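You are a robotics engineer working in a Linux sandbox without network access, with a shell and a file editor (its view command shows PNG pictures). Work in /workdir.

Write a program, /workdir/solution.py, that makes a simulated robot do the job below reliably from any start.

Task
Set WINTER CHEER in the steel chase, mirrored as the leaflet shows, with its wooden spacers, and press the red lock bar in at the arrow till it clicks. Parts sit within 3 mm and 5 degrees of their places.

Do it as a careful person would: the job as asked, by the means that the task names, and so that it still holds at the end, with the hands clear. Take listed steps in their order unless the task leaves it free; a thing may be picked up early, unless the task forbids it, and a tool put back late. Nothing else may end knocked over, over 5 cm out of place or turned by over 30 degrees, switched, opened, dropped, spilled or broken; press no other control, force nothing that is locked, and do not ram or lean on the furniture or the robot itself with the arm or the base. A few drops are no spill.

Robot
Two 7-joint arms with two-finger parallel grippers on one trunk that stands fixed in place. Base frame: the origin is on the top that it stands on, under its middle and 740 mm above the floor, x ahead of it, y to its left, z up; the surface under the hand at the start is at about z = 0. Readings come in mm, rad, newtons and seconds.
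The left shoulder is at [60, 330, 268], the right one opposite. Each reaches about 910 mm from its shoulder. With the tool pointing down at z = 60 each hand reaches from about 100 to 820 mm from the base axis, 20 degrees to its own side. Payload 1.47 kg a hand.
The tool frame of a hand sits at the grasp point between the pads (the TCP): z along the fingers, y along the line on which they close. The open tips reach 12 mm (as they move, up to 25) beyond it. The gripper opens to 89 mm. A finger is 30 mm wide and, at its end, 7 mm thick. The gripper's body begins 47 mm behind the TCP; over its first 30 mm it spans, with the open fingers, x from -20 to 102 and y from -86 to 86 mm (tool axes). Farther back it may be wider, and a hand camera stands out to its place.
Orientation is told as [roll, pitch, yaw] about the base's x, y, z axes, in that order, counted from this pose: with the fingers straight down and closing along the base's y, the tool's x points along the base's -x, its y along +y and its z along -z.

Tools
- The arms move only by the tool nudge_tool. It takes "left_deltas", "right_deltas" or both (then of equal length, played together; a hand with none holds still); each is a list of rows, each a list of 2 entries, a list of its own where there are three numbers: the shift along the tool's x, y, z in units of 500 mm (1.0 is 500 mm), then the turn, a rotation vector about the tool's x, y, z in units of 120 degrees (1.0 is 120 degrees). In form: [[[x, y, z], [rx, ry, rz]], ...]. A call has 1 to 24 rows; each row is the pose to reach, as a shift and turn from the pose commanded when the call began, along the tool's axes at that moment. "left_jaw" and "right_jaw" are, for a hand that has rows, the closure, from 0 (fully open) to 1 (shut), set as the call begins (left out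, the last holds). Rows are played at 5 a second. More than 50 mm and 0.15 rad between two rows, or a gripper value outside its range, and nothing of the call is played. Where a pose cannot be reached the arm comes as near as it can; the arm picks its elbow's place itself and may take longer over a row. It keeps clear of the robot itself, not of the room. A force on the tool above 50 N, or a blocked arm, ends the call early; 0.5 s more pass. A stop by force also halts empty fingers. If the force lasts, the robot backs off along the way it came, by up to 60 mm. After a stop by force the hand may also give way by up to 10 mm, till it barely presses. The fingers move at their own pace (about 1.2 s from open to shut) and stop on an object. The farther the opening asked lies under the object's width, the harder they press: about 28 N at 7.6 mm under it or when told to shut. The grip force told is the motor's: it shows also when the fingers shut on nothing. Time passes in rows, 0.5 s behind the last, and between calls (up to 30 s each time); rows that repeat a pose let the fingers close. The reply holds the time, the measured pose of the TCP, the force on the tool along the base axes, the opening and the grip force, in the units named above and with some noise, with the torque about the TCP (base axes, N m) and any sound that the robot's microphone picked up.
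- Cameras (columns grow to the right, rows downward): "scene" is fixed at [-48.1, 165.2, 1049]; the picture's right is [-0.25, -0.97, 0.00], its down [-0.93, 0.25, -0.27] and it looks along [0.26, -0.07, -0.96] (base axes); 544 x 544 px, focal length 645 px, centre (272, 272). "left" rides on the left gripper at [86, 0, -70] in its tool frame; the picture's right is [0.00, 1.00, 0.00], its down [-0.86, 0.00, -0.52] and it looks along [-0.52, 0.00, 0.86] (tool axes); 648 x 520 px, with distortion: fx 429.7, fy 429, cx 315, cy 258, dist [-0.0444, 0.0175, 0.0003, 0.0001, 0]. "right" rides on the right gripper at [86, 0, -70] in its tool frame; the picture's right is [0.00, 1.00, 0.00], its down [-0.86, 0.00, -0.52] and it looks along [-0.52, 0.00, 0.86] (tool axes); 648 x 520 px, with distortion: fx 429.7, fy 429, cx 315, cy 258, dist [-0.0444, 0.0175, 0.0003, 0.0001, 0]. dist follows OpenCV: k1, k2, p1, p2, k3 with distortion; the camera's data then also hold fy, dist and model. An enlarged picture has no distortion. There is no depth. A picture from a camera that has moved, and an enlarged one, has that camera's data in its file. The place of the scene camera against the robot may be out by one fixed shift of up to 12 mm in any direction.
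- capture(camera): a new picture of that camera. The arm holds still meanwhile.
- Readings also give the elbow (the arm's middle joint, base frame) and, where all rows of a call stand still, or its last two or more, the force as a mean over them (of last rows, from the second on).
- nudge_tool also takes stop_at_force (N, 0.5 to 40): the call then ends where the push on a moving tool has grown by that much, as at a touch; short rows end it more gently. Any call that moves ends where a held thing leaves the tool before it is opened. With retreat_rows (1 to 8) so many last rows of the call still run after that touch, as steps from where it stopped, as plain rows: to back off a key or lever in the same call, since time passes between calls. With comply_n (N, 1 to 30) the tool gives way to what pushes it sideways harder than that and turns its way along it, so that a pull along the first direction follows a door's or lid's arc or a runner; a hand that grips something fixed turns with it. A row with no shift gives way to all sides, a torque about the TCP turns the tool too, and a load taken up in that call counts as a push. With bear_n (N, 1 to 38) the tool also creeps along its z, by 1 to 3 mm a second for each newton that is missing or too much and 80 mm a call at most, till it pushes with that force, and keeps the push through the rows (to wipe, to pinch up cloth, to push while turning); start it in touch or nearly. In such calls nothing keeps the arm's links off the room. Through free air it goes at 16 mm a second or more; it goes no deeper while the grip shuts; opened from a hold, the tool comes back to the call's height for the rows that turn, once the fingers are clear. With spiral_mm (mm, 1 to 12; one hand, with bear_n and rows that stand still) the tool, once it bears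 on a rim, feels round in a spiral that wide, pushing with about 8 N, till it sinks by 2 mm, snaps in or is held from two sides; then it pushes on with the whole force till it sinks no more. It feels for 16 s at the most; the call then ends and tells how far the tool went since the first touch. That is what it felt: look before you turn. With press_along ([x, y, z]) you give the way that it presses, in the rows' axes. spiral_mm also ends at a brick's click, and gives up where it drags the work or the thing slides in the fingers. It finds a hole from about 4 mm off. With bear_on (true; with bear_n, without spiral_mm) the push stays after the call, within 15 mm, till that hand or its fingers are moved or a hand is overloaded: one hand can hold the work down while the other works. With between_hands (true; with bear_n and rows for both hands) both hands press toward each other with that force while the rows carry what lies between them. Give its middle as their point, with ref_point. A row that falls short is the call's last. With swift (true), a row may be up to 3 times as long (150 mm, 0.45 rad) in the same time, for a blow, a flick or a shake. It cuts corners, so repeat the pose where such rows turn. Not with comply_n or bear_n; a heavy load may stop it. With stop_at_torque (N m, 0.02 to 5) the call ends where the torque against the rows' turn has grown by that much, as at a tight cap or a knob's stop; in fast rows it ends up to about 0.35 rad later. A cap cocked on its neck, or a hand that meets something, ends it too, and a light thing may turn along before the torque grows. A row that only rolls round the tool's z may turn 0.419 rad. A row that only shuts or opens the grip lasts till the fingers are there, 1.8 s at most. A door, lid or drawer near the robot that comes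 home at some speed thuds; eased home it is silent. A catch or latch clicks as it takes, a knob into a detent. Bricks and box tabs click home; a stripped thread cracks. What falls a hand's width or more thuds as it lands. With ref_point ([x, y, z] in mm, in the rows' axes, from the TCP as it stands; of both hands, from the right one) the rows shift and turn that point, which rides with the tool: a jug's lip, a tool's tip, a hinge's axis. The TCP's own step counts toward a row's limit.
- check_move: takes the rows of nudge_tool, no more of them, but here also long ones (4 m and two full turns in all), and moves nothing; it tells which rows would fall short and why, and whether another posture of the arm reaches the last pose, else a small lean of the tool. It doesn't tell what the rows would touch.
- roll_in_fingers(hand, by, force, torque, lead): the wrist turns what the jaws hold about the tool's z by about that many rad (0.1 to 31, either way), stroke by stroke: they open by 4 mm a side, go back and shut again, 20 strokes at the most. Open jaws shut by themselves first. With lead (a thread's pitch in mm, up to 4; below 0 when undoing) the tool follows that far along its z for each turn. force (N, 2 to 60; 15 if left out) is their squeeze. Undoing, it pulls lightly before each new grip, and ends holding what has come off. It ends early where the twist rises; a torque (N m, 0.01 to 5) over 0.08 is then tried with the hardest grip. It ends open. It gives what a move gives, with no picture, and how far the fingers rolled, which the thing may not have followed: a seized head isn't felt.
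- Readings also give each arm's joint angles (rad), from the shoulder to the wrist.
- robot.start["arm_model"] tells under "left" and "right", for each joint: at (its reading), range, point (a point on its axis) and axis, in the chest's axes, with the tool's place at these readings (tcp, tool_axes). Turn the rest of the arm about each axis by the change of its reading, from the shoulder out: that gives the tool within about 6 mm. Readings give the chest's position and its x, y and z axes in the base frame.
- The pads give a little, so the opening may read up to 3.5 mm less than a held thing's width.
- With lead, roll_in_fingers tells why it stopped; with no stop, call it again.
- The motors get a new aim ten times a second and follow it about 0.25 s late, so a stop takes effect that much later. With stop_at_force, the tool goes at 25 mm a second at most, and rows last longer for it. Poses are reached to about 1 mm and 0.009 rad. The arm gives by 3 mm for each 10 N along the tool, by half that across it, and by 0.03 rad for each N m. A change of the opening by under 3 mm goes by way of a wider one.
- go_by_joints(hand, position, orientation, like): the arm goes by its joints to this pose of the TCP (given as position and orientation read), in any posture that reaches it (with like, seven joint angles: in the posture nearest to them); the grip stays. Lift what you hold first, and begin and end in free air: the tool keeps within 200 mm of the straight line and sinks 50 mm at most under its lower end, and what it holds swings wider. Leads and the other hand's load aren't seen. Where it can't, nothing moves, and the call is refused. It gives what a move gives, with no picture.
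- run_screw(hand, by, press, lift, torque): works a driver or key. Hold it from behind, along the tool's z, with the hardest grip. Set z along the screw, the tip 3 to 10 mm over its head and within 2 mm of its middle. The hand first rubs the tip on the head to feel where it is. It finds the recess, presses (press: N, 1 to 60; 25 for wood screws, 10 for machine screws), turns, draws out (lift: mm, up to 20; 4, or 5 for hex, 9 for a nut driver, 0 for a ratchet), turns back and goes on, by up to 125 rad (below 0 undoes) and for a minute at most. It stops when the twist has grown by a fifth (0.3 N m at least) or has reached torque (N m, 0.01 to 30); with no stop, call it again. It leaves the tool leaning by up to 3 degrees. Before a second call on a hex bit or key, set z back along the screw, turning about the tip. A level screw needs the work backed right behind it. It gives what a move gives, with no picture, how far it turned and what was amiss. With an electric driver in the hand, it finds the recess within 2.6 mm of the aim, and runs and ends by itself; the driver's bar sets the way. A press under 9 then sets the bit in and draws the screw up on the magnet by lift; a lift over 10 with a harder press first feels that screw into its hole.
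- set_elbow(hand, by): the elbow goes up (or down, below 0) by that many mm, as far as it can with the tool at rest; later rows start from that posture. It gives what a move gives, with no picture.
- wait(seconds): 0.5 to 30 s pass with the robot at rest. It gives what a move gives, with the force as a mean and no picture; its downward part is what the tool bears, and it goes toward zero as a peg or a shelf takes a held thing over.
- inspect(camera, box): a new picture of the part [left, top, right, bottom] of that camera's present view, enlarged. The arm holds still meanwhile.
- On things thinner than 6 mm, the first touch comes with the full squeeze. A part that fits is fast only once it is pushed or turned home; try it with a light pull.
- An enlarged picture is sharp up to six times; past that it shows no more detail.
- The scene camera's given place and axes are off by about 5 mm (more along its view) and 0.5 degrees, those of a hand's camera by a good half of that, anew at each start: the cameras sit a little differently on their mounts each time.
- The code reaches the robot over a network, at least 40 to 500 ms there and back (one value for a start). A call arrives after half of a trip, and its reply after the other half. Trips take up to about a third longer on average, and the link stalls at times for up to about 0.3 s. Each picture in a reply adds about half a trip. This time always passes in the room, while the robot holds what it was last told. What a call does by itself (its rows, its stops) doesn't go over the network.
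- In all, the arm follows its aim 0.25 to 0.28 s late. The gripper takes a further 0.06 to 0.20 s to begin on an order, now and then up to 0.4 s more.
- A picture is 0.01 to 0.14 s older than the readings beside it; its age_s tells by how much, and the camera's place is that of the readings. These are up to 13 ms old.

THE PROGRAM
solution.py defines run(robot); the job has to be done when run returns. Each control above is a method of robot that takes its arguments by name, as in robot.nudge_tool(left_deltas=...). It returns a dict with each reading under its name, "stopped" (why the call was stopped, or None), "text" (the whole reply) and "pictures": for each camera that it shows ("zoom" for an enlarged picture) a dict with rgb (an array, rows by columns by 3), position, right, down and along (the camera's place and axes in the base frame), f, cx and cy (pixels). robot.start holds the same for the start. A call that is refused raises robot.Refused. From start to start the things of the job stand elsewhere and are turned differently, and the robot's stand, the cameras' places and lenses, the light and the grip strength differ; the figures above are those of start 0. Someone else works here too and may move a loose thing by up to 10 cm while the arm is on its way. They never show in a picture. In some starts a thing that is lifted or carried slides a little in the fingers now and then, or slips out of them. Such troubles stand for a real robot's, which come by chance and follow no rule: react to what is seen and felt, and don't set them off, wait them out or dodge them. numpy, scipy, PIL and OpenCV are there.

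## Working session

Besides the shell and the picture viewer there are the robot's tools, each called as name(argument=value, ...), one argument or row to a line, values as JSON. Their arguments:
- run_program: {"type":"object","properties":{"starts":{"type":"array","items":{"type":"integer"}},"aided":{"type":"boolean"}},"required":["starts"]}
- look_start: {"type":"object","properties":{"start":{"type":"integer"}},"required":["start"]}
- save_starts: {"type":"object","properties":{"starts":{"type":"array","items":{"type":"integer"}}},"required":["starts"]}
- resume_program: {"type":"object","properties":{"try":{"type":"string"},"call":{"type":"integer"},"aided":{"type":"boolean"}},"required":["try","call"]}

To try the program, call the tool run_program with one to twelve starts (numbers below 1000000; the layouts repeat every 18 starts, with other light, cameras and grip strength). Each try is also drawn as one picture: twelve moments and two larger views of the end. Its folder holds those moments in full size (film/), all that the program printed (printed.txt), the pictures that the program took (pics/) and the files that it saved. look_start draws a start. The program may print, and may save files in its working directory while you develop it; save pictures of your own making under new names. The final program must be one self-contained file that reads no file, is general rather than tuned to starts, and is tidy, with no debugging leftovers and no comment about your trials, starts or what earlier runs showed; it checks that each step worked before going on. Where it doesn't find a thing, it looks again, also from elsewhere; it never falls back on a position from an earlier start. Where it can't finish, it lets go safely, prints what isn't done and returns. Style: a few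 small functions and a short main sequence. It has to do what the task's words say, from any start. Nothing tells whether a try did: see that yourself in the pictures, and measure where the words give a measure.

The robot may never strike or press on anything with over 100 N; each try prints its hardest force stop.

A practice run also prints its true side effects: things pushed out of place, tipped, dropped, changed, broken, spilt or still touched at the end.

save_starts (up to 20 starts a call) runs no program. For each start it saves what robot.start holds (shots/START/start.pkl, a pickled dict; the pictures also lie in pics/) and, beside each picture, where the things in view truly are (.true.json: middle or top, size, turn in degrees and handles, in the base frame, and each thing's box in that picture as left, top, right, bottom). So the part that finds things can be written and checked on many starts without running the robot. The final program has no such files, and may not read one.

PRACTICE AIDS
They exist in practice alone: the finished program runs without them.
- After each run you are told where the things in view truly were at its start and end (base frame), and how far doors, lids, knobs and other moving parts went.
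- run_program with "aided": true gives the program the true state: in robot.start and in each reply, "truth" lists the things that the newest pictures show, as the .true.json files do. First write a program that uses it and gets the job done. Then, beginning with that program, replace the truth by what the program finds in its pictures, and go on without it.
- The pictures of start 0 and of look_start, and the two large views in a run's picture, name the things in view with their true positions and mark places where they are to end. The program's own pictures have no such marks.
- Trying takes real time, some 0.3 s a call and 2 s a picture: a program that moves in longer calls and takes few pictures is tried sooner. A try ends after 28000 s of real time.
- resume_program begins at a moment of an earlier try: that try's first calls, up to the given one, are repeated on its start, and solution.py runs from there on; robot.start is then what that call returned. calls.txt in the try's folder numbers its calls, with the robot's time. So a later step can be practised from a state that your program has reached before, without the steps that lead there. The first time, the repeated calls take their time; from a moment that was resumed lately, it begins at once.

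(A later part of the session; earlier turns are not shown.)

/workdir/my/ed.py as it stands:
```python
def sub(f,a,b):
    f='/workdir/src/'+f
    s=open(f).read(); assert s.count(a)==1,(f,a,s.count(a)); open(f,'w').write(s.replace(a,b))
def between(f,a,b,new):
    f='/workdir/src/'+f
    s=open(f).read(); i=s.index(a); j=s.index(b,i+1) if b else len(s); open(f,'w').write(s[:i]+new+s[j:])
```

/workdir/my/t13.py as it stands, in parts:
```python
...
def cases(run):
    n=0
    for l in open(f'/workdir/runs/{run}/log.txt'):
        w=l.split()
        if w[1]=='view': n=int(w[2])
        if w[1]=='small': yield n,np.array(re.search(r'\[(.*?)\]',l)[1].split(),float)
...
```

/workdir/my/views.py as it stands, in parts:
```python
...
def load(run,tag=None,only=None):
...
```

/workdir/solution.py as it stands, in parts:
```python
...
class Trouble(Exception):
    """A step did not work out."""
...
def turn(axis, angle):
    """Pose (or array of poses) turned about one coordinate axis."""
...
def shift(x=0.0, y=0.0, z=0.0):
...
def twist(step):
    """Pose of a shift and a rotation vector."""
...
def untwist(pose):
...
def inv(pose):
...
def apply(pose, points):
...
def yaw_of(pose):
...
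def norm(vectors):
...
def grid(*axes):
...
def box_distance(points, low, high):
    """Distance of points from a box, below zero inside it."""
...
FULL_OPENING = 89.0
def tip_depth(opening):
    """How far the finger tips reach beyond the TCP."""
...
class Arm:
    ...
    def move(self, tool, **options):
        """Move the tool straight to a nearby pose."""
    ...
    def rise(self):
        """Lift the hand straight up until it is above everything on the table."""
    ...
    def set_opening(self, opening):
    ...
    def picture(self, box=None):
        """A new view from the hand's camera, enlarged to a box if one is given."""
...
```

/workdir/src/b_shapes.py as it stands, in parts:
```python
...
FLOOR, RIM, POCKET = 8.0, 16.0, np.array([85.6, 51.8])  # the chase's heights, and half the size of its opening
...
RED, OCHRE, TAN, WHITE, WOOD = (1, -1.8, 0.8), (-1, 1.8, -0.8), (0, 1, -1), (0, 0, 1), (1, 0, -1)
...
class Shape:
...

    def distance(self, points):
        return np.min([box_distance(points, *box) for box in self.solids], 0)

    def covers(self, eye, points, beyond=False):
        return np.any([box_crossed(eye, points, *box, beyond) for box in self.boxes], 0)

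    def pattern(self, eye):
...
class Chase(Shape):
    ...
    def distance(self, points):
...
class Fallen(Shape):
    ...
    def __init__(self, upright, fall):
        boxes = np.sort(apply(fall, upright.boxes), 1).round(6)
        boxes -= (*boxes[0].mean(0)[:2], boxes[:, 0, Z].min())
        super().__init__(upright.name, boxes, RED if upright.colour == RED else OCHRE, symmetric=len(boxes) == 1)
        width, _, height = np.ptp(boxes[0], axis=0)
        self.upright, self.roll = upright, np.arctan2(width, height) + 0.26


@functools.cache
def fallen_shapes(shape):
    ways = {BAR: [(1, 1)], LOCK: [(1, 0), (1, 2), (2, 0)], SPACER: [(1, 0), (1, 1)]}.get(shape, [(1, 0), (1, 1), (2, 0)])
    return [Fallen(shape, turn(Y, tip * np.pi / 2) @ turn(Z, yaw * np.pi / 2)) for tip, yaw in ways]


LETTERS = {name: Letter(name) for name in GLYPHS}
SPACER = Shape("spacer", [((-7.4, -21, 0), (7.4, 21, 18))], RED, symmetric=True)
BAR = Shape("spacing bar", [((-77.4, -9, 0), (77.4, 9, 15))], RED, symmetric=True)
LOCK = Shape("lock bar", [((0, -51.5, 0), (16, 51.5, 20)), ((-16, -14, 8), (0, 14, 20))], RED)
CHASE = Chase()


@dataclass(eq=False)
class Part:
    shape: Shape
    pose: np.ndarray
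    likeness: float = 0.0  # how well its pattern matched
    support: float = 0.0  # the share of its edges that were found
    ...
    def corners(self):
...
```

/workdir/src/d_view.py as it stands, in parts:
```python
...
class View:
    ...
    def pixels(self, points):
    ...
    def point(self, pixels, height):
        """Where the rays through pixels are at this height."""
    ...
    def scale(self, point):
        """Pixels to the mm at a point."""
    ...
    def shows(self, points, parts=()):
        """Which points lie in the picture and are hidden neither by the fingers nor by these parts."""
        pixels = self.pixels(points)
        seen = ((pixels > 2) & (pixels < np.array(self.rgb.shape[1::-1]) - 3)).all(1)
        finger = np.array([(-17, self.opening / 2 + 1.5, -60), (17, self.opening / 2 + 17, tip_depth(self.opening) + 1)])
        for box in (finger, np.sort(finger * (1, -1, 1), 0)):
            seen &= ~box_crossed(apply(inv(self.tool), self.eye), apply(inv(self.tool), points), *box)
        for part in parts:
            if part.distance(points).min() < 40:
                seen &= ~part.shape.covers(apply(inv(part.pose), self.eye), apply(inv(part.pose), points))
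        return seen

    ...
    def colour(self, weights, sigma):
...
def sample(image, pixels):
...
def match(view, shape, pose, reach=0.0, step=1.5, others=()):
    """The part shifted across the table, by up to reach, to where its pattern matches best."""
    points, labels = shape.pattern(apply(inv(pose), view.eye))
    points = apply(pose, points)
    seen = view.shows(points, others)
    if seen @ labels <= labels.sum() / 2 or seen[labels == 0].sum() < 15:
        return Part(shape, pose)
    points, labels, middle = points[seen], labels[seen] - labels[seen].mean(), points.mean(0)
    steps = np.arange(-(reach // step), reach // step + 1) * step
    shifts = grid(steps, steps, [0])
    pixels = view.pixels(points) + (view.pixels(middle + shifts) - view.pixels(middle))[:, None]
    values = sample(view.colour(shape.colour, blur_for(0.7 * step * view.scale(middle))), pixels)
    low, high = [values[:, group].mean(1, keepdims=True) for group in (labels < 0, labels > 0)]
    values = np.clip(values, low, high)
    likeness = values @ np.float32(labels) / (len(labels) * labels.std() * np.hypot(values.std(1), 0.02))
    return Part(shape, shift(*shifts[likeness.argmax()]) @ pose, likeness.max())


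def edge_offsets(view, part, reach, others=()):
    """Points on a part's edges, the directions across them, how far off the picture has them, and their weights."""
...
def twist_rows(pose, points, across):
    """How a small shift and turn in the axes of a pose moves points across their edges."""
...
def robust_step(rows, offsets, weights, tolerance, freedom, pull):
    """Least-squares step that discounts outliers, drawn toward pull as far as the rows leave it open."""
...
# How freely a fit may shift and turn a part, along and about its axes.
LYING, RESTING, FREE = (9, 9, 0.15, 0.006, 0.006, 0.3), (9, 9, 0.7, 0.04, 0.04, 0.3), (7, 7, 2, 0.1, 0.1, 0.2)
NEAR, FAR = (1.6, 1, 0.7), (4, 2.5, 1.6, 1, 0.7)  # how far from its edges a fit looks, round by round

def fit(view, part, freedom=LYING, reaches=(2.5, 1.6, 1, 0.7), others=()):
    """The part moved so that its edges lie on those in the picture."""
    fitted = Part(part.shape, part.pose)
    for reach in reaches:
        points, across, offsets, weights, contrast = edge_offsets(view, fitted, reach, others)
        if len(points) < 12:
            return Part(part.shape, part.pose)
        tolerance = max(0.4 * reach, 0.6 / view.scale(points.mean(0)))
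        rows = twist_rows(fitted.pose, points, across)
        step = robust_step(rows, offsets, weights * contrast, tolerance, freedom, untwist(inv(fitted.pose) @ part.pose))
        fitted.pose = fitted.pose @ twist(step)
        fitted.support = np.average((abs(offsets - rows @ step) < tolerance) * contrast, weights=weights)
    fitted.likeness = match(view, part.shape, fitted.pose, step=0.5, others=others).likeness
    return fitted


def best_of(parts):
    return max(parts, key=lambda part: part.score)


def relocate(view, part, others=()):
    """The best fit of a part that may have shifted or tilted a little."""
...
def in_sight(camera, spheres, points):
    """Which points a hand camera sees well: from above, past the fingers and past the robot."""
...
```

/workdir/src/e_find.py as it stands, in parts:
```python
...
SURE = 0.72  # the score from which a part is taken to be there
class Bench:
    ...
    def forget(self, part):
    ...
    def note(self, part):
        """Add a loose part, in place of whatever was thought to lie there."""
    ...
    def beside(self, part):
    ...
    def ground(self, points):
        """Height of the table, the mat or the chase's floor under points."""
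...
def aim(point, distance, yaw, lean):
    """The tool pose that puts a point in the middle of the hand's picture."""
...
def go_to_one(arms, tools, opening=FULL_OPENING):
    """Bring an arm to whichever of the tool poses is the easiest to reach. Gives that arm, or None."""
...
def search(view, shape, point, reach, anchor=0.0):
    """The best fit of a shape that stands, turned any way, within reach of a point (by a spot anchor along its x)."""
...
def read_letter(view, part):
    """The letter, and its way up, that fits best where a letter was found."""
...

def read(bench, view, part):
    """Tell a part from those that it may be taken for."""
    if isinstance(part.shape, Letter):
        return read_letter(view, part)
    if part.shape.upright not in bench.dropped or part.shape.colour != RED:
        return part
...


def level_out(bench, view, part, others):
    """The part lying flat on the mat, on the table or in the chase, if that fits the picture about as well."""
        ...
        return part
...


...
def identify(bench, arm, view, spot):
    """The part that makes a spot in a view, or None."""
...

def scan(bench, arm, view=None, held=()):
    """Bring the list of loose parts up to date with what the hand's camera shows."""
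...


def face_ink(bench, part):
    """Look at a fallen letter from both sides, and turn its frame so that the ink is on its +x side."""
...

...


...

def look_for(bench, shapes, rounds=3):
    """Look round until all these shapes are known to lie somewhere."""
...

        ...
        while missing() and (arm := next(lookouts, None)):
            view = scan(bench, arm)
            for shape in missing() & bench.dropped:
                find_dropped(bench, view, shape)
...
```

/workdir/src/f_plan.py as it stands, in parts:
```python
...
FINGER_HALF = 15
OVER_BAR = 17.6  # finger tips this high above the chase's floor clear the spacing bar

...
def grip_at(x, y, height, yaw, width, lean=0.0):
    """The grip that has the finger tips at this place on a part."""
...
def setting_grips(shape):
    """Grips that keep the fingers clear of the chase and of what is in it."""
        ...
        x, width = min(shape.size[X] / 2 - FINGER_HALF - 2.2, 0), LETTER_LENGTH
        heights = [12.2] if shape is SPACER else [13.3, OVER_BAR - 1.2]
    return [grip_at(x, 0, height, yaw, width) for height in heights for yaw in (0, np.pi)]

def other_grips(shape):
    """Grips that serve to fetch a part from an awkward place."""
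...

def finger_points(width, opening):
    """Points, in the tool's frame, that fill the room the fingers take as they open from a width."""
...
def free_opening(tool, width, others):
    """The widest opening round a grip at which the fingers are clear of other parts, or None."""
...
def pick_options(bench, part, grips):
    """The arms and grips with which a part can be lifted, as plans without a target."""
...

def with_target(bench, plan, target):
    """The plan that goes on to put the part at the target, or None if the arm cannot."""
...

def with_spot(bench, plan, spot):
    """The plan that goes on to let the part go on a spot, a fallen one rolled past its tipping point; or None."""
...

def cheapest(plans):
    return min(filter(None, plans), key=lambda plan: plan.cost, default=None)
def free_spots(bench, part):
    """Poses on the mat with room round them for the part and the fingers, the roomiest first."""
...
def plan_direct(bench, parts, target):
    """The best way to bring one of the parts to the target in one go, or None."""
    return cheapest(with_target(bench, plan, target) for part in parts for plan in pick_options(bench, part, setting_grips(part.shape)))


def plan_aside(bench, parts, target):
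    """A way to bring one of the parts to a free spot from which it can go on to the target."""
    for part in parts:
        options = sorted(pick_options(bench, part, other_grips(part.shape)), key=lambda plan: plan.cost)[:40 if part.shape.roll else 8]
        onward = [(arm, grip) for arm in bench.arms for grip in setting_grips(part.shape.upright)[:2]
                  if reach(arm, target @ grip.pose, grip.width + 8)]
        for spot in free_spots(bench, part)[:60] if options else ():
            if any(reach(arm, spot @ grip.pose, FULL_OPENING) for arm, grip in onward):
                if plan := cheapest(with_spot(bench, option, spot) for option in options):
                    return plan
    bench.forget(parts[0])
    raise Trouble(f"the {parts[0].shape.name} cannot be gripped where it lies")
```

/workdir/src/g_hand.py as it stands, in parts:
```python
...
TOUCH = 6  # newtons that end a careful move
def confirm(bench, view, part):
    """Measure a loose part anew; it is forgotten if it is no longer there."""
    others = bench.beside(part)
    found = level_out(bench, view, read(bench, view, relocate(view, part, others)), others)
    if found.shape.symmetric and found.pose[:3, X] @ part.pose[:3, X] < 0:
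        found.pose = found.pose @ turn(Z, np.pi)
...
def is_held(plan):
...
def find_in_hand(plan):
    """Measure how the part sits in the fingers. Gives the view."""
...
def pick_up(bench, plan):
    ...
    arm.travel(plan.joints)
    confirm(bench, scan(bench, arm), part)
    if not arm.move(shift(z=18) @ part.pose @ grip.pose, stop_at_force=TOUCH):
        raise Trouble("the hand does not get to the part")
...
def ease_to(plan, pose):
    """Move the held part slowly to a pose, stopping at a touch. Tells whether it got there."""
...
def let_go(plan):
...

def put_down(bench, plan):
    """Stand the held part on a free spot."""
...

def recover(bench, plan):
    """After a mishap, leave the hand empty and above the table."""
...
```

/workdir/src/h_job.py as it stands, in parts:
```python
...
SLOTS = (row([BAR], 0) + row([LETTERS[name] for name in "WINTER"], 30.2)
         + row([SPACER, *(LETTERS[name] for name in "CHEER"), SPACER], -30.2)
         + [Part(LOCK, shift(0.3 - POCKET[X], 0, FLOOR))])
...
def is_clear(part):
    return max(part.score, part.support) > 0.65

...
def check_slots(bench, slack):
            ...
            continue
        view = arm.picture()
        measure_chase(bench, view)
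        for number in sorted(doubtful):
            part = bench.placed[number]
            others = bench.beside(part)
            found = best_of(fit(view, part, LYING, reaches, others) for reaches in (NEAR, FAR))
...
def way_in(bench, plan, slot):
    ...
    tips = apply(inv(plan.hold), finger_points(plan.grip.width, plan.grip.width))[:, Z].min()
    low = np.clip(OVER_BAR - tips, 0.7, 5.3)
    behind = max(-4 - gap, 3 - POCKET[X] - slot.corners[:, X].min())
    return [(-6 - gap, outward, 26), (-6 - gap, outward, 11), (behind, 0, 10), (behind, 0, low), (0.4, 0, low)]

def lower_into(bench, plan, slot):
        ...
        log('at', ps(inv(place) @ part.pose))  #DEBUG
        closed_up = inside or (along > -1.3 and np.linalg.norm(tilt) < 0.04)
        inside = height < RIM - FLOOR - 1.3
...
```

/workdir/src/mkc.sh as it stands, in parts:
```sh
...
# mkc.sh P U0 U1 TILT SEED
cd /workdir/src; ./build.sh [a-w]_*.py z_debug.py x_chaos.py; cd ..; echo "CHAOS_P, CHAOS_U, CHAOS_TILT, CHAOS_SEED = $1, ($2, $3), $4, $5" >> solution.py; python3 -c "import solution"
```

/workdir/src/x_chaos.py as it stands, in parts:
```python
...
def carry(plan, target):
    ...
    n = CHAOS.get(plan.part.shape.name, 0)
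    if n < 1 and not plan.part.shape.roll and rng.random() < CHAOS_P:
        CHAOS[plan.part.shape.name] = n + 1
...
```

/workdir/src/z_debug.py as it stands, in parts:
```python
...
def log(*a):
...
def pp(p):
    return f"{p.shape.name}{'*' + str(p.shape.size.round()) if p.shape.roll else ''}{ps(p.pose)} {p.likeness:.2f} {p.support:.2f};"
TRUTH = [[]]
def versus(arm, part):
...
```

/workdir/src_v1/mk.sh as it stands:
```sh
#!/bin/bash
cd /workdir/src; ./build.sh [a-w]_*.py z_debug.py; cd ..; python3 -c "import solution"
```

View /workdir/my/a.png

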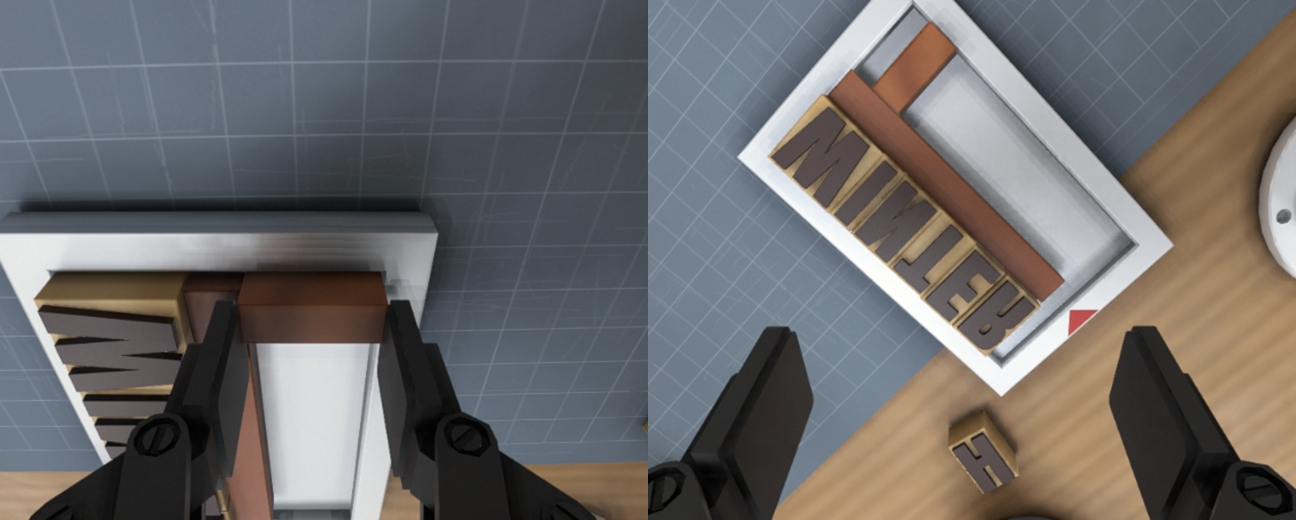

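```bash
cd /workdir/my; python3 - <<'E'
from ed import *
# shapes
sub('b_shapes.py',"LOCK: [(1, 0), (1, 2), (2, 0)]","LOCK: [(1, 0), (2, 0)]")
sub('b_shapes.py','''    def distance(self, points):
        return self.shape.distance(apply(inv(self.pose), points))
''','''    def distance(self, points):
        return self.shape.distance(apply(inv(self.pose), points))

    def covers(self, eye, points, beyond=False):
        return self.shape.covers(apply(inv(self.pose), eye), apply(inv(self.pose), points), beyond)
''')
sub('d_view.py',"seen &= ~part.shape.covers(apply(inv(part.pose), self.eye), apply(inv(part.pose), points))","seen &= ~part.covers(self.eye, points)")
sub('d_view.py','''    seen = view.shows(points, others)
    if seen @''','''    seen = view.shows(points, others)
    for other in others:
        if other.shape.colour == shape.colour == RED:
            seen &= (labels > 0) | ~other.covers(view.eye, points, beyond=True)
    if seen @''')
between('d_view.py','def fit(view, part','def best_of(','''def fit(view, part, freedom=LYING, reaches=FAR[1:], others=(), more_views=()):
    """The part moved so that its edges lie on those in the picture."""
    fitted, views = Part(part.shape, part.pose), [view, *more_views]
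    for reach in reaches:
        edges = [edge_offsets(each, fitted, reach, others) for each in views]
        points, across, offsets, weights, contrast = map(np.concatenate, zip(*edges))
        if len(points) < 12:
            return Part(part.shape, part.pose)
        tolerance = max(0.4 * reach, 0.6 / view.scale(points.mean(0)))
        rows = twist_rows(fitted.pose, points, across)
        step = robust_step(rows, offsets, weights * contrast, tolerance, freedom, untwist(inv(fitted.pose) @ part.pose))
        fitted.pose = fitted.pose @ twist(step)
        fitted.support = np.average((abs(offsets - rows @ step) < tolerance) * contrast, weights=weights)
    fitted.likeness = np.mean([match(each, part.shape, fitted.pose, step=0.5, others=others).likeness for each in views])
    return fitted


''')
between('e_find.py','def read(bench','def level_out(','')
between('e_find.py','def face_ink(','def look_for(','''def views_round(bench, part):
    """Close pictures of a part from its four sides, as far as the arms get there."""
    for quarter in range(4):
        yaws = yaw_of(part.pose) + quarter * np.pi / 2 + np.array([-0.4, 0.4])
        if arm := go_to_one(bench.arms, [aim(part.top, 170, yaw, lean) for yaw in yaws for lean in (-0.2, 0)]):
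            yield arm.picture()


def bare_share(views, part):
    """How much of a fallen letter's +x side is bare wood, as against ink."""
    width, length, height = part.shape.size
    along, across = np.linspace(-0.4, 0.4, 15) * length, np.linspace(0.15, 0.85, 9)
    view = max(views, key=lambda view: apply(inv(part.pose), view.eye)[X])
    side, top = [sample(view.colour(OCHRE, 0.9), view.pixels(apply(part.pose, points))[None]) for points in
                 (grid([width / 2], along, across * height), grid((across - 0.5) * width, along, [height]))]
    log('ink', np.percentile(side, (10, 50, 90)), np.percentile(top, (10, 50, 90)))  #DEBUG
    return (side > np.median(top) - 0.1).mean() if apply(inv(part.pose), view.eye)[X] > 50 else 0.7


def examine(bench, view, part):
    """Work out from several sides how a dropped part lies that was seen in a view. Gives None if it is not there."""
    views = list(views_round(bench, part)) or [view]
    ray = (part.middle - view.eye) / norm(part.middle - view.eye)
    poses = [shift(*ray * depth) @ part.pose for depth in range(-30, 46, 3)]
    pose = max(poses, key=lambda pose: sum(match(each, part.shape, pose).likeness for each in views))
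    part = fit(views[0], Part(part.shape, pose), TUMBLED, (6, *FAR), more_views=views[1:])
    upright, others, middle = part.shape.upright, bench.beside(None), part.pose @ shift(*part.shape.boxes[0].mean(0))
    rivals = [Part(shape, middle @ turn(Z, quarter * np.pi / 2) @ shift(*-shape.boxes[0].mean(0)))
              for shape in (upright, *fallen_shapes(upright)) for quarter in range(2 if shape.symmetric else 4)]
    fits = [fit(views[0], rival, TUMBLED, FAR, others, views[1:]) for rival in rivals]
    part = best_of(fits)
    log('examined', len(views), *[pp(p) for p in sorted(fits, key=lambda p: -p.score)[:2]], versus(None, part))  #DEBUG
    if part.score < SURE - 0.05 or any(other.distance(part.middle) < 2 for other in others):
        return None
    ways = [replace(part, pose=part.pose @ turn(Z, yaw)) for yaw in (0, np.pi)]
    return min(ways, key=lambda way: bare_share(views, way)) if part.shape.colour == OCHRE else part


def find_dropped(bench, view, upright):
    """Search a view for a part that may lie on any face, on the table or on other things."""
    others, fits = bench.beside(None), []
    for shape in (upright, *fallen_shapes(upright)):
        found = spots(view, OCHRE if shape.colour == OCHRE else RED)
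        for spot in found[view.shows(found) & (bench.room.distance(found) > 3)][:30]:
            piled = any(part.distance(spot) < 20 for part in others)
            for height in bench.ground(spot) + np.array([0, 11, 22] if piled else [0]):
                x, y, _ = view.point(view.pixels(spot), height + shape.size[Z])
                fits.append(search(view, shape, (x, y, height), shape.size.max() / 2 - 6))
    fits = [part for part in fits if all(other.distance(part.middle) > 2 for other in others)]
    fits = [relocate(view, part) for part in sorted(fits, key=lambda part: -part.score)[:12]]
    log('dropped?', *[pp(p) for p in sorted(fits, key=lambda part: -part.score)[:4]])  #DEBUG
    while fits and (guess := best_of(fits)).score > SURE:
        if part := examine(bench, view, guess):
            return bench.note(part)
        fits = [other for other in fits if not guess.covers(view.eye, other.middle[None], beyond=True)]


''')
sub('d_view.py',"LYING, RESTING, FREE = (9, 9, 0.15, 0.006, 0.006, 0.3), (9, 9, 0.7, 0.04, 0.04, 0.3), (7, 7, 2, 0.1, 0.1, 0.2)","LYING, RESTING = (9, 9, 0.15, 0.006, 0.006, 0.3), (9, 9, 0.7, 0.04, 0.04, 0.3)\nFREE, TUMBLED = (7, 7, 2, 0.1, 0.1, 0.2), (9, 9, 9, 0.3, 0.3, 0.3)")
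between('e_find.py','def scan(','def views_round(','''def scan(bench, arm, view, held=()):
    """Bring the list of loose parts up to date with a view. Gives the new finds that need a closer look first."""
    found, doubtful = spots(view), []
    for part in list(bench.loose):
        in_view = in_sight(view.camera, view.robot, part.corners).all()
        plain = part.shape is not CHASE and part.shape.upright not in bench.dropped
        if plain and in_view and not (part.distance(found) < 9).any() and fit(view, part, RESTING, FAR).score < 0.6:
            log('gone', pp(part))  #DEBUG
            bench.loose.remove(part)
    for spot in found[in_sight(view.camera, view.robot, found) & (bench.room.distance(found) > 3) & view.shows(found, held)]:
        if all(part.distance(spot) > 9 for part in bench.beside(None) + doubtful) and (part := identify(bench, arm, view, spot)):
            log('found', pp(part), versus(arm, part))  #DEBUG
            if part.shape in bench.dropped and not isinstance(part.shape, Letter):
                doubtful.append(part)
            else:
                bench.note(part)
    return doubtful


''')
sub('e_find.py','''            view = scan(bench, arm)
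''','''            view = arm.picture()
            for guess in scan(bench, arm, view):
                if part := examine(bench, view, guess):
                    bench.note(part)
''')
sub('g_hand.py',"    confirm(bench, scan(bench, arm), part)\n","    view = arm.picture()\n    scan(bench, arm, view)\n    confirm(bench, view, part)\n")
sub('g_hand.py',"    found = level_out(bench, view, read(bench, view, relocate(view, part, others)), others)\n","    found = relocate(view, part, others)\n    found = level_out(bench, view, read_letter(view, found) if isinstance(part.shape, Letter) else found, others)\n")
# grips
between('f_plan.py','def other_grips(','def finger_points(','''@functools.cache
def other_grips(shape):
    """Grips that serve to fetch a part from an awkward place."""
    grips = setting_grips(shape)
    for (low, high), quarter, side, lean in itertools.product(shape.boxes, range(4), (0, -1, 1), (0, -0.35, 0.35, 0.7)):
        size, (along, across) = high - low, (Y, X) if quarter % 2 else (X, Y)
        x, y, _ = (low + high) / 2 + side * max(size[along] / 3, 9) * np.eye(3)[along]
        deep = low[Z] + max(size[Z] / 2 - 1, 2.5 + FINGER_HALF * np.sin(abs(lean)))
        for height in {deep, max(deep, high[Z] - 5.5)} if size[across] < 50 else ():
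            grip = grip_at(x, y, height, quarter * np.pi / 2, size[across], lean)
            pad = grid(range(-14, 15, 2), [0], tip_depth(grip.width) - np.arange(1, 24, 2))
            area = 4 * (box_distance(apply(grip.pose, pad), low, high) < 0).sum()
            if area > 50 and free_opening(grip.pose, grip.width, [Part(shape, np.eye(4))]):
                grips.append(replace(grip, cost=2 * abs(lean) + np.hypot(x, y) / 15 + 150 / area))
    return grips


''')
between('f_plan.py','def with_spot(','def cheapest(','''def with_spot(bench, plan, spot, roll):
    """The plan that goes on to let the part go on a spot, rolled by an angle; or None."""
    shape, grip, rolled = plan.part.shape, plan.grip, turn(Y, -roll)
    foot = apply(rolled, shape.corners)[:, Z].min()
    fingers = apply(rolled @ grip.pose, finger_points(grip.width, grip.width + 8))[:, Z].min() - 1.5
    target, fall = spot @ shift(z=-min(foot, fingers)) @ rolled, max(foot - fingers, 0)
    if fall > 6 or free_opening(target @ grip.pose, grip.width, bench.beside(plan.part)) != grip.width + 16:
        return None
    return with_target(replace(plan, cost=plan.cost + fall), target)


def with_spots(bench, plans, spots):
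    """Yield the best of some plans for one spot after another. A fallen part is rolled past its tipping point if it can be."""
    for roll, spot in itertools.product(dict.fromkeys([plans[0].part.shape.roll, 0]), spots):
        if plan := cheapest(with_spot(bench, option, spot, roll) for option in plans[:40 if roll else 8]):
            yield plan


''')
sub('f_plan.py',"def with_target(bench, plan, target):","def with_target(plan, target):")
sub('f_plan.py',"with_target(bench, plan, target) for part","with_target(plan, target) for part")
between('f_plan.py','def plan_aside(',None,'''def plan_aside(bench, parts, target):
    """A way to bring one of the parts to a free spot from which it can go on to the target."""
    for part in parts:
        options = sorted(pick_options(bench, part, other_grips(part.shape)), key=lambda plan: plan.cost)
        onward = [(arm, grip) for arm in bench.arms for grip in setting_grips(part.shape.upright)[:2]
                  if reach(arm, target @ grip.pose, grip.width + 8)]
        spots = (spot for spot in free_spots(bench, part) if any(reach(arm, spot @ grip.pose, FULL_OPENING) for arm, grip in onward))
        if options and (plan := next(with_spots(bench, options, itertools.islice(spots, 25)), None)):
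            return plan
    bench.forget(parts[0])
    raise Trouble(f"the {parts[0].shape.name} cannot be gripped where it lies")


''')
sub('b_shapes.py',"self.upright, self.roll = upright, np.arctan2(width, height) + 0.26","self.upright, self.roll = upright, 0.0 if upright is BAR else np.arctan2(width, height) + 0.26")
between('g_hand.py','def put_down(','def recover(','''def tip_over(plan):
    """Stroke the bar that stands on edge between the fingers onto its broad side."""
    plan.arm.set_opening(plan.grip.width + 16)
    for across, up in ((6.5, 1), (7.5, 9), (12, 1.5)):
        plan.arm.move(shift(z=up) @ plan.arm.commanded @ shift(y=across), row_length=3, stop_at_force=TOUCH)


def put_down(bench, plan):
    """Stand the held part on a free spot."""
    part = plan.part
    scan(bench, plan.arm, carry(plan, plan.target), held=[part])
    if any(other.distance(apply(plan.target, part.shape.corners)).min() < 15 for other in bench.loose):
        raise Trouble("the spot is no longer free")
    ease_to(plan, shift(z=0.3) @ plan.target)
    find_in_hand(plan)
    if part.pose[Z, 3] > plan.target[Z, 3] + 4:
        raise Trouble("the spot is not free")
    if part.shape in fallen_shapes(BAR):
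        tip_over(plan)
    let_go(plan)
    bench.note(part)
    if isinstance(part.shape, Fallen):
        bench.forget(part)


def put_away(bench, plan):
    """Rid the hand of its part on a free spot. Tells whether that worked."""
    plan.grip = replace(plan.grip, pose=inv(plan.hold))
    for way in itertools.islice(with_spots(bench, [plan], free_spots(bench, plan.part)[:100]), 4) if is_held(plan) else ():
        if is_held(plan):
            with contextlib.suppress(Trouble):
                plan.arm.rise()
                plan.target = way.target
                put_down(bench, plan)
                return True
    return False


''')
# setting
sub('h_job.py',"low = np.clip(OVER_BAR - tips, 0.7, 5.3)","low = np.clip(OVER_BAR + 1.4 * (side > 0) - tips, 0.7, 5)  # beside the first row, a touch would drag the bar")
sub('f_plan.py',"OVER_BAR = 17.6","OVER_BAR = 16.2")
sub('f_plan.py',"OVER_BAR - 1.2]","OVER_BAR]")
sub('h_job.py',"(behind, 0, low), (0.4, 0, low)]","(behind, 0, low), (home, 0, low)]")
sub('h_job.py',"    behind = max(","    home = min(0.4, POCKET[X] - slot.corners[:, X].max() - 1.4)  # let go at the wall, it would tip off the bevel\n    behind = max(")
sub('h_job.py',"along > -1.3 and","along > -2.5 and")
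sub('h_job.py',"return max(part.score, part.support) > 0.65","return part.score > 0.62 and part.likeness > 0.4")
sub('z_debug.py',"if p.shape.roll else","if isinstance(p.shape, Fallen) else")
sub('x_chaos.py',"not plan.part.shape.roll","not isinstance(plan.part.shape, Fallen)")
E
../src/mk.sh; cat > t24.py <<'E'
# slot checks offline
import sys,re,glob,os; from views import *
from solution import *
for run in sys.argv[1:]:
    L=open(f'/workdir/runs/{run}/log.txt').read().split('\n'); jobs=[]
    for i,l in enumerate(L):
        m=re.match(r'\d+ chase chase\((.*?)\)',l)
        if m:
            n=int(L[i-1].split()[-1]); k=0
            while ' slot ' in L[i+1+k]: k+=1
            if k>=8: jobs.append((n,k,[float(x) for x in m[1].replace('/','').split()]))
    V={v.d['n']:v for v in load(run,only=[j[0] for j in jobs])}
    for n,k,p in jobs:
        pose=shift(*p[:3]); pose[:3,:3]=Rotation.from_euler('xyz',p[3:],degrees=True).as_matrix()
        parts=[Part(s.shape,pose@s.pose) for s in SLOTS[:k]]; out=[]
        for j in (0,7,13,14):
            if j<k:
                o=[Part(CHASE,pose)]+[q for q in parts if q is not parts[j]]
                f=best_of(fit(V[n],parts[j],LYING,r,o) for r in (NEAR,FAR)); out.append(f'{f.likeness:.2f}/{f.support:.2f}')
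        print(run[-7:],n,k,*out,end=' | ')
    print()
E
python3 t24.py 016_start4 016_start10 017_start0 017_start5 017_start13 018_start8 018_start7 018_start14 | sed 's/[_a-z]*t[0-9]* //g' | cut -c1-700
```

```text
98 8 0.97/0.99 0.93/0.89 | 104 9 0.97/0.97 0.91/0.96 | 110 10 0.96/1.00 0.86/0.98 | 116 11 0.96/1.00 0.84/0.98 | 122 12 0.96/0.98 0.84/0.93 | 128 13 0.95/0.98 0.84/0.98 | 134 14 0.95/1.00 0.89/0.89 0.92/0.98 | 140 15 0.87/0.90 0.82/0.98 0.93/0.91 1.00/0.85 | 
101 8 0.97/0.90 0.92/0.88 | 107 9 0.97/0.84 0.92/0.87 | 113 10 0.96/0.79 0.94/0.82 | 119 10 0.97/0.77 0.92/0.95 | 125 11 0.96/0.75 0.94/0.86 | 131 11 0.96/0.70 0.94/0.98 | 137 12 0.96/0.98 0.88/0.98 | 143 12 0.96/0.84 0.94/0.82 | 149 13 0.96/0.94 0.89/0.98 | 155 14 0.94/0.97 0.88/0.96 0.96/0.91 | 161 14 0.96/0.95 0.93/0.87 0.94/0.93 | 167 15 0.90/0.62 0.87/0.96 0.92/0.73 0.99/0.83 | 
99 8 0.96/0.80 0.95/0.92 | 105 9 0.96/0.95 0.94/0.84 | 111 10 0.96/0.98 0.78/0.91 | 117 11 0.96/0.97 0.90/0.93 | 123 11 0.96/1.00 0.94/0.96 | 129 12 0.95/0.86 0.85/0.87 | 135 13 0.95/0.78 0.95/0.86 | 141 14 0.91/0.89 0.89/0.82 0.96/0.78 | 147 15 0.83/0.75 0.81/0.76 0.86/0.91 1.00/0.79 | 
92 8 0.97/0.97 0.94/0.89 | 98 9 0.97/0.92 0.94/0.84 | 104 10 0.95/0.83 0.76/1.00 | 110 11 0.97/0.95 0.94/0.84 | 116 12 0.95/0.95 0.80/0.94 | 122 13 0.96/0.89 0.95/0.80 | 128 13 0.95/0.94 0.84/1.00 | 132 13 0.94/0.92 0.84/0.93 | 137 13 0.95/0.63 0.90/0.91 | 145 14 0.96/0.97 0.83/0.89 0.94/0.89 | 151 15 0.93/0.87 0.83/0.95 0.92/0.94 1.00/0.74 | 
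101 8 0.98/0.96 0.94/0.84 | 107 9 0.97/0.96 0.95/0.98 | 113 10 0.97/0.79 0.90/0.98 | 119 11 0.96/0.84 0.84/0.94 | 125 12 0.96/1.00 0.88/0.98 | 131 13 0.95/0.89 0.83/0.98 | 137 14 0.94/0.98 0.84/0.94 0.96/0.93 | 143 15 0.00/0.95 0.85/1.00 0.88/0.98 0.99/0.87 | 
118 8 0.96/0.95 0.94/0.86 | 124 9 0.95/0.87 0.95/0.77 | 130 10 0.96/0.82 0.94/0.95 | 136 11 0.96/0.68 0.95/0.82 | 142 11 0.96/0.78 0.94/0.93 | 150 12 0.95/0.96 0.86/0.91 | 156 13 0.94/0.78 0.81/0.98 | 162 14 0.91/0.73 0.94/0.82 0.96/0.86 | 168 15 0.92/0.84 0.84/0.89 0.74/0.80 0.99/0.88 | 
130 8 0.97/0.86 0.95/0.93 | 135 8 0.97/0.60 0.94/0.92 | 146 8 0.97/0.71 0.94/0.90 | 155 8 0.97/0.95 0.95/0.82 | 163 9 0.97/0.87 0.92/0.91 | 168 9 0.97/0.90 0.92/0.98 | 175 9 0.97/0.97 0.92/0.96 | 184 9 0.97/0.76 0.89/0.90 | 192 10 0.96/0.73 0.92/0.96 | 198 11 0.97/0.98 0.94/0.84 | 204 11 0.96/0.95 0.88/0.96 | 213 11 0.97/0.70 0.90/1.00 | 221 12 0.96/0.92 0.90/0.96 | 225 12 0.96/0.81 0.96/0.87 | 229 12 0.96/0.81 0.96/0.93 | 233 12 0.96/0.86 0.95/0.91 | 236 12 0.94/0.68 0.93/1.00 | 239 12 0.96/0.72 0.92/0.92 | 244 12 0.96/0.86 0.95/0.95 | 250 12 0.96/0.98 0.95/0.88 | 258 13 0.95/0.87 0.95/0.85 | 260 13 0.95/0.85 0.90/0.95 | 262 13 0.93/0.95 0.92/0.90 | 264 13 0.95/0.83 0.95/0.85 | 271 14 0.90/
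198 8 0.94/0.72 -0.00/0.68 | 217 8 0.94/0.77 0.04/0.56 | 226 9 0.95/0.64 0.95/0.86 | 232 9 0.96/0.71 0.95/0.81 | 239 10 0.95/0.71 0.95/0.97 | 246 11 0.96/0.97 0.94/0.82 | 247 11 0.96/0.99 0.89/0.80 | 251 11 0.96/0.89 0.92/0.84 | 255 11 0.97/0.74 0.94/0.84 | 259 11 0.97/0.74 0.94/0.84 | 263 11 0.97/0.73 0.94/0.84 | 267 11 0.97/0.76 0.94/0.82 | 271 11 0.97/0.73 0.94/0.84 | 275 11 0.97/0.73 0.94/0.84 | 281 11 0.95/0.69 0.95/0.81 | 282 11 0.95/0.70 0.96/0.81 | 286 11 0.97/0.78 0.91/0.84 | 290 11 0.96/0.95 0.93/0.84 | 294 11 0.97/0.76 0.94/0.84 | 298 11 0.97/0.76 0.94/0.84 | 302 11 0.97/0.73 0.94/0.84 | 
```

```bash
cd /workdir; ls; ls src my; wc -l src/*.py; cat src/mk.sh src/mkc.sh
```

```text
my
pics
runs
shots
solution.py
src
src_v1
start0
my:
FIX3.pkl
G.pkl
a.png
ch.png
ed.py
ev.sh
fake.py
geo.py
kin0.py
leaf.png
lib0.py
mont.py
rows0.pkl
rows10.pkl
scenes0.png
scenes1.png
scenes2.png
st.py
sv.py
t1.py
t10.py
t11.py
t12.py
t13.py
t14.py
t15.py
t16.py
t2.py
t20.py
t21.py
t22.py
t23.py
t24.py
t25.py
t3.py
t4.py
t5.py
t6.py
t7.py
t8.py
t9.py
tab.py
views.py

src:
a_head.py
b_shapes.py
build.sh
c_arm.py
d_view.py
e_find.py
f_plan.py
g_hand.py
h_job.py
mk.sh
mkc.sh
x_chaos.py
x_find.py
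x_probe.py
x_refuse.py
x_shapes.py
x_survey.py
z_debug.py
  108 src/a_head.py
  174 src/b_shapes.py
  272 src/c_arm.py
  220 src/d_view.py
  310 src/e_find.py
  160 src/f_plan.py
  138 src/g_hand.py
  240 src/h_job.py
   25 src/x_chaos.py
    7 src/x_find.py
   32 src/x_probe.py
   33 src/x_refuse.py
   34 src/x_shapes.py
   33 src/x_survey.py
   28 src/z_debug.py
 1814 total
#!/bin/bash
cd /workdir/src; ./build.sh [a-w]_*.py z_debug.py; cd ..; python3 -c "import solution"
#!/bin/bash
# mkc.sh P U0 U1 TILT SEED
cd /workdir/src; ./build.sh [a-w]_*.py z_debug.py x_chaos.py; cd ..; echo "CHAOS_P, CHAOS_U, CHAOS_TILT, CHAOS_SEED = $1, ($2, $3), $4, $5" >> solution.py; python3 -c "import solution"
```

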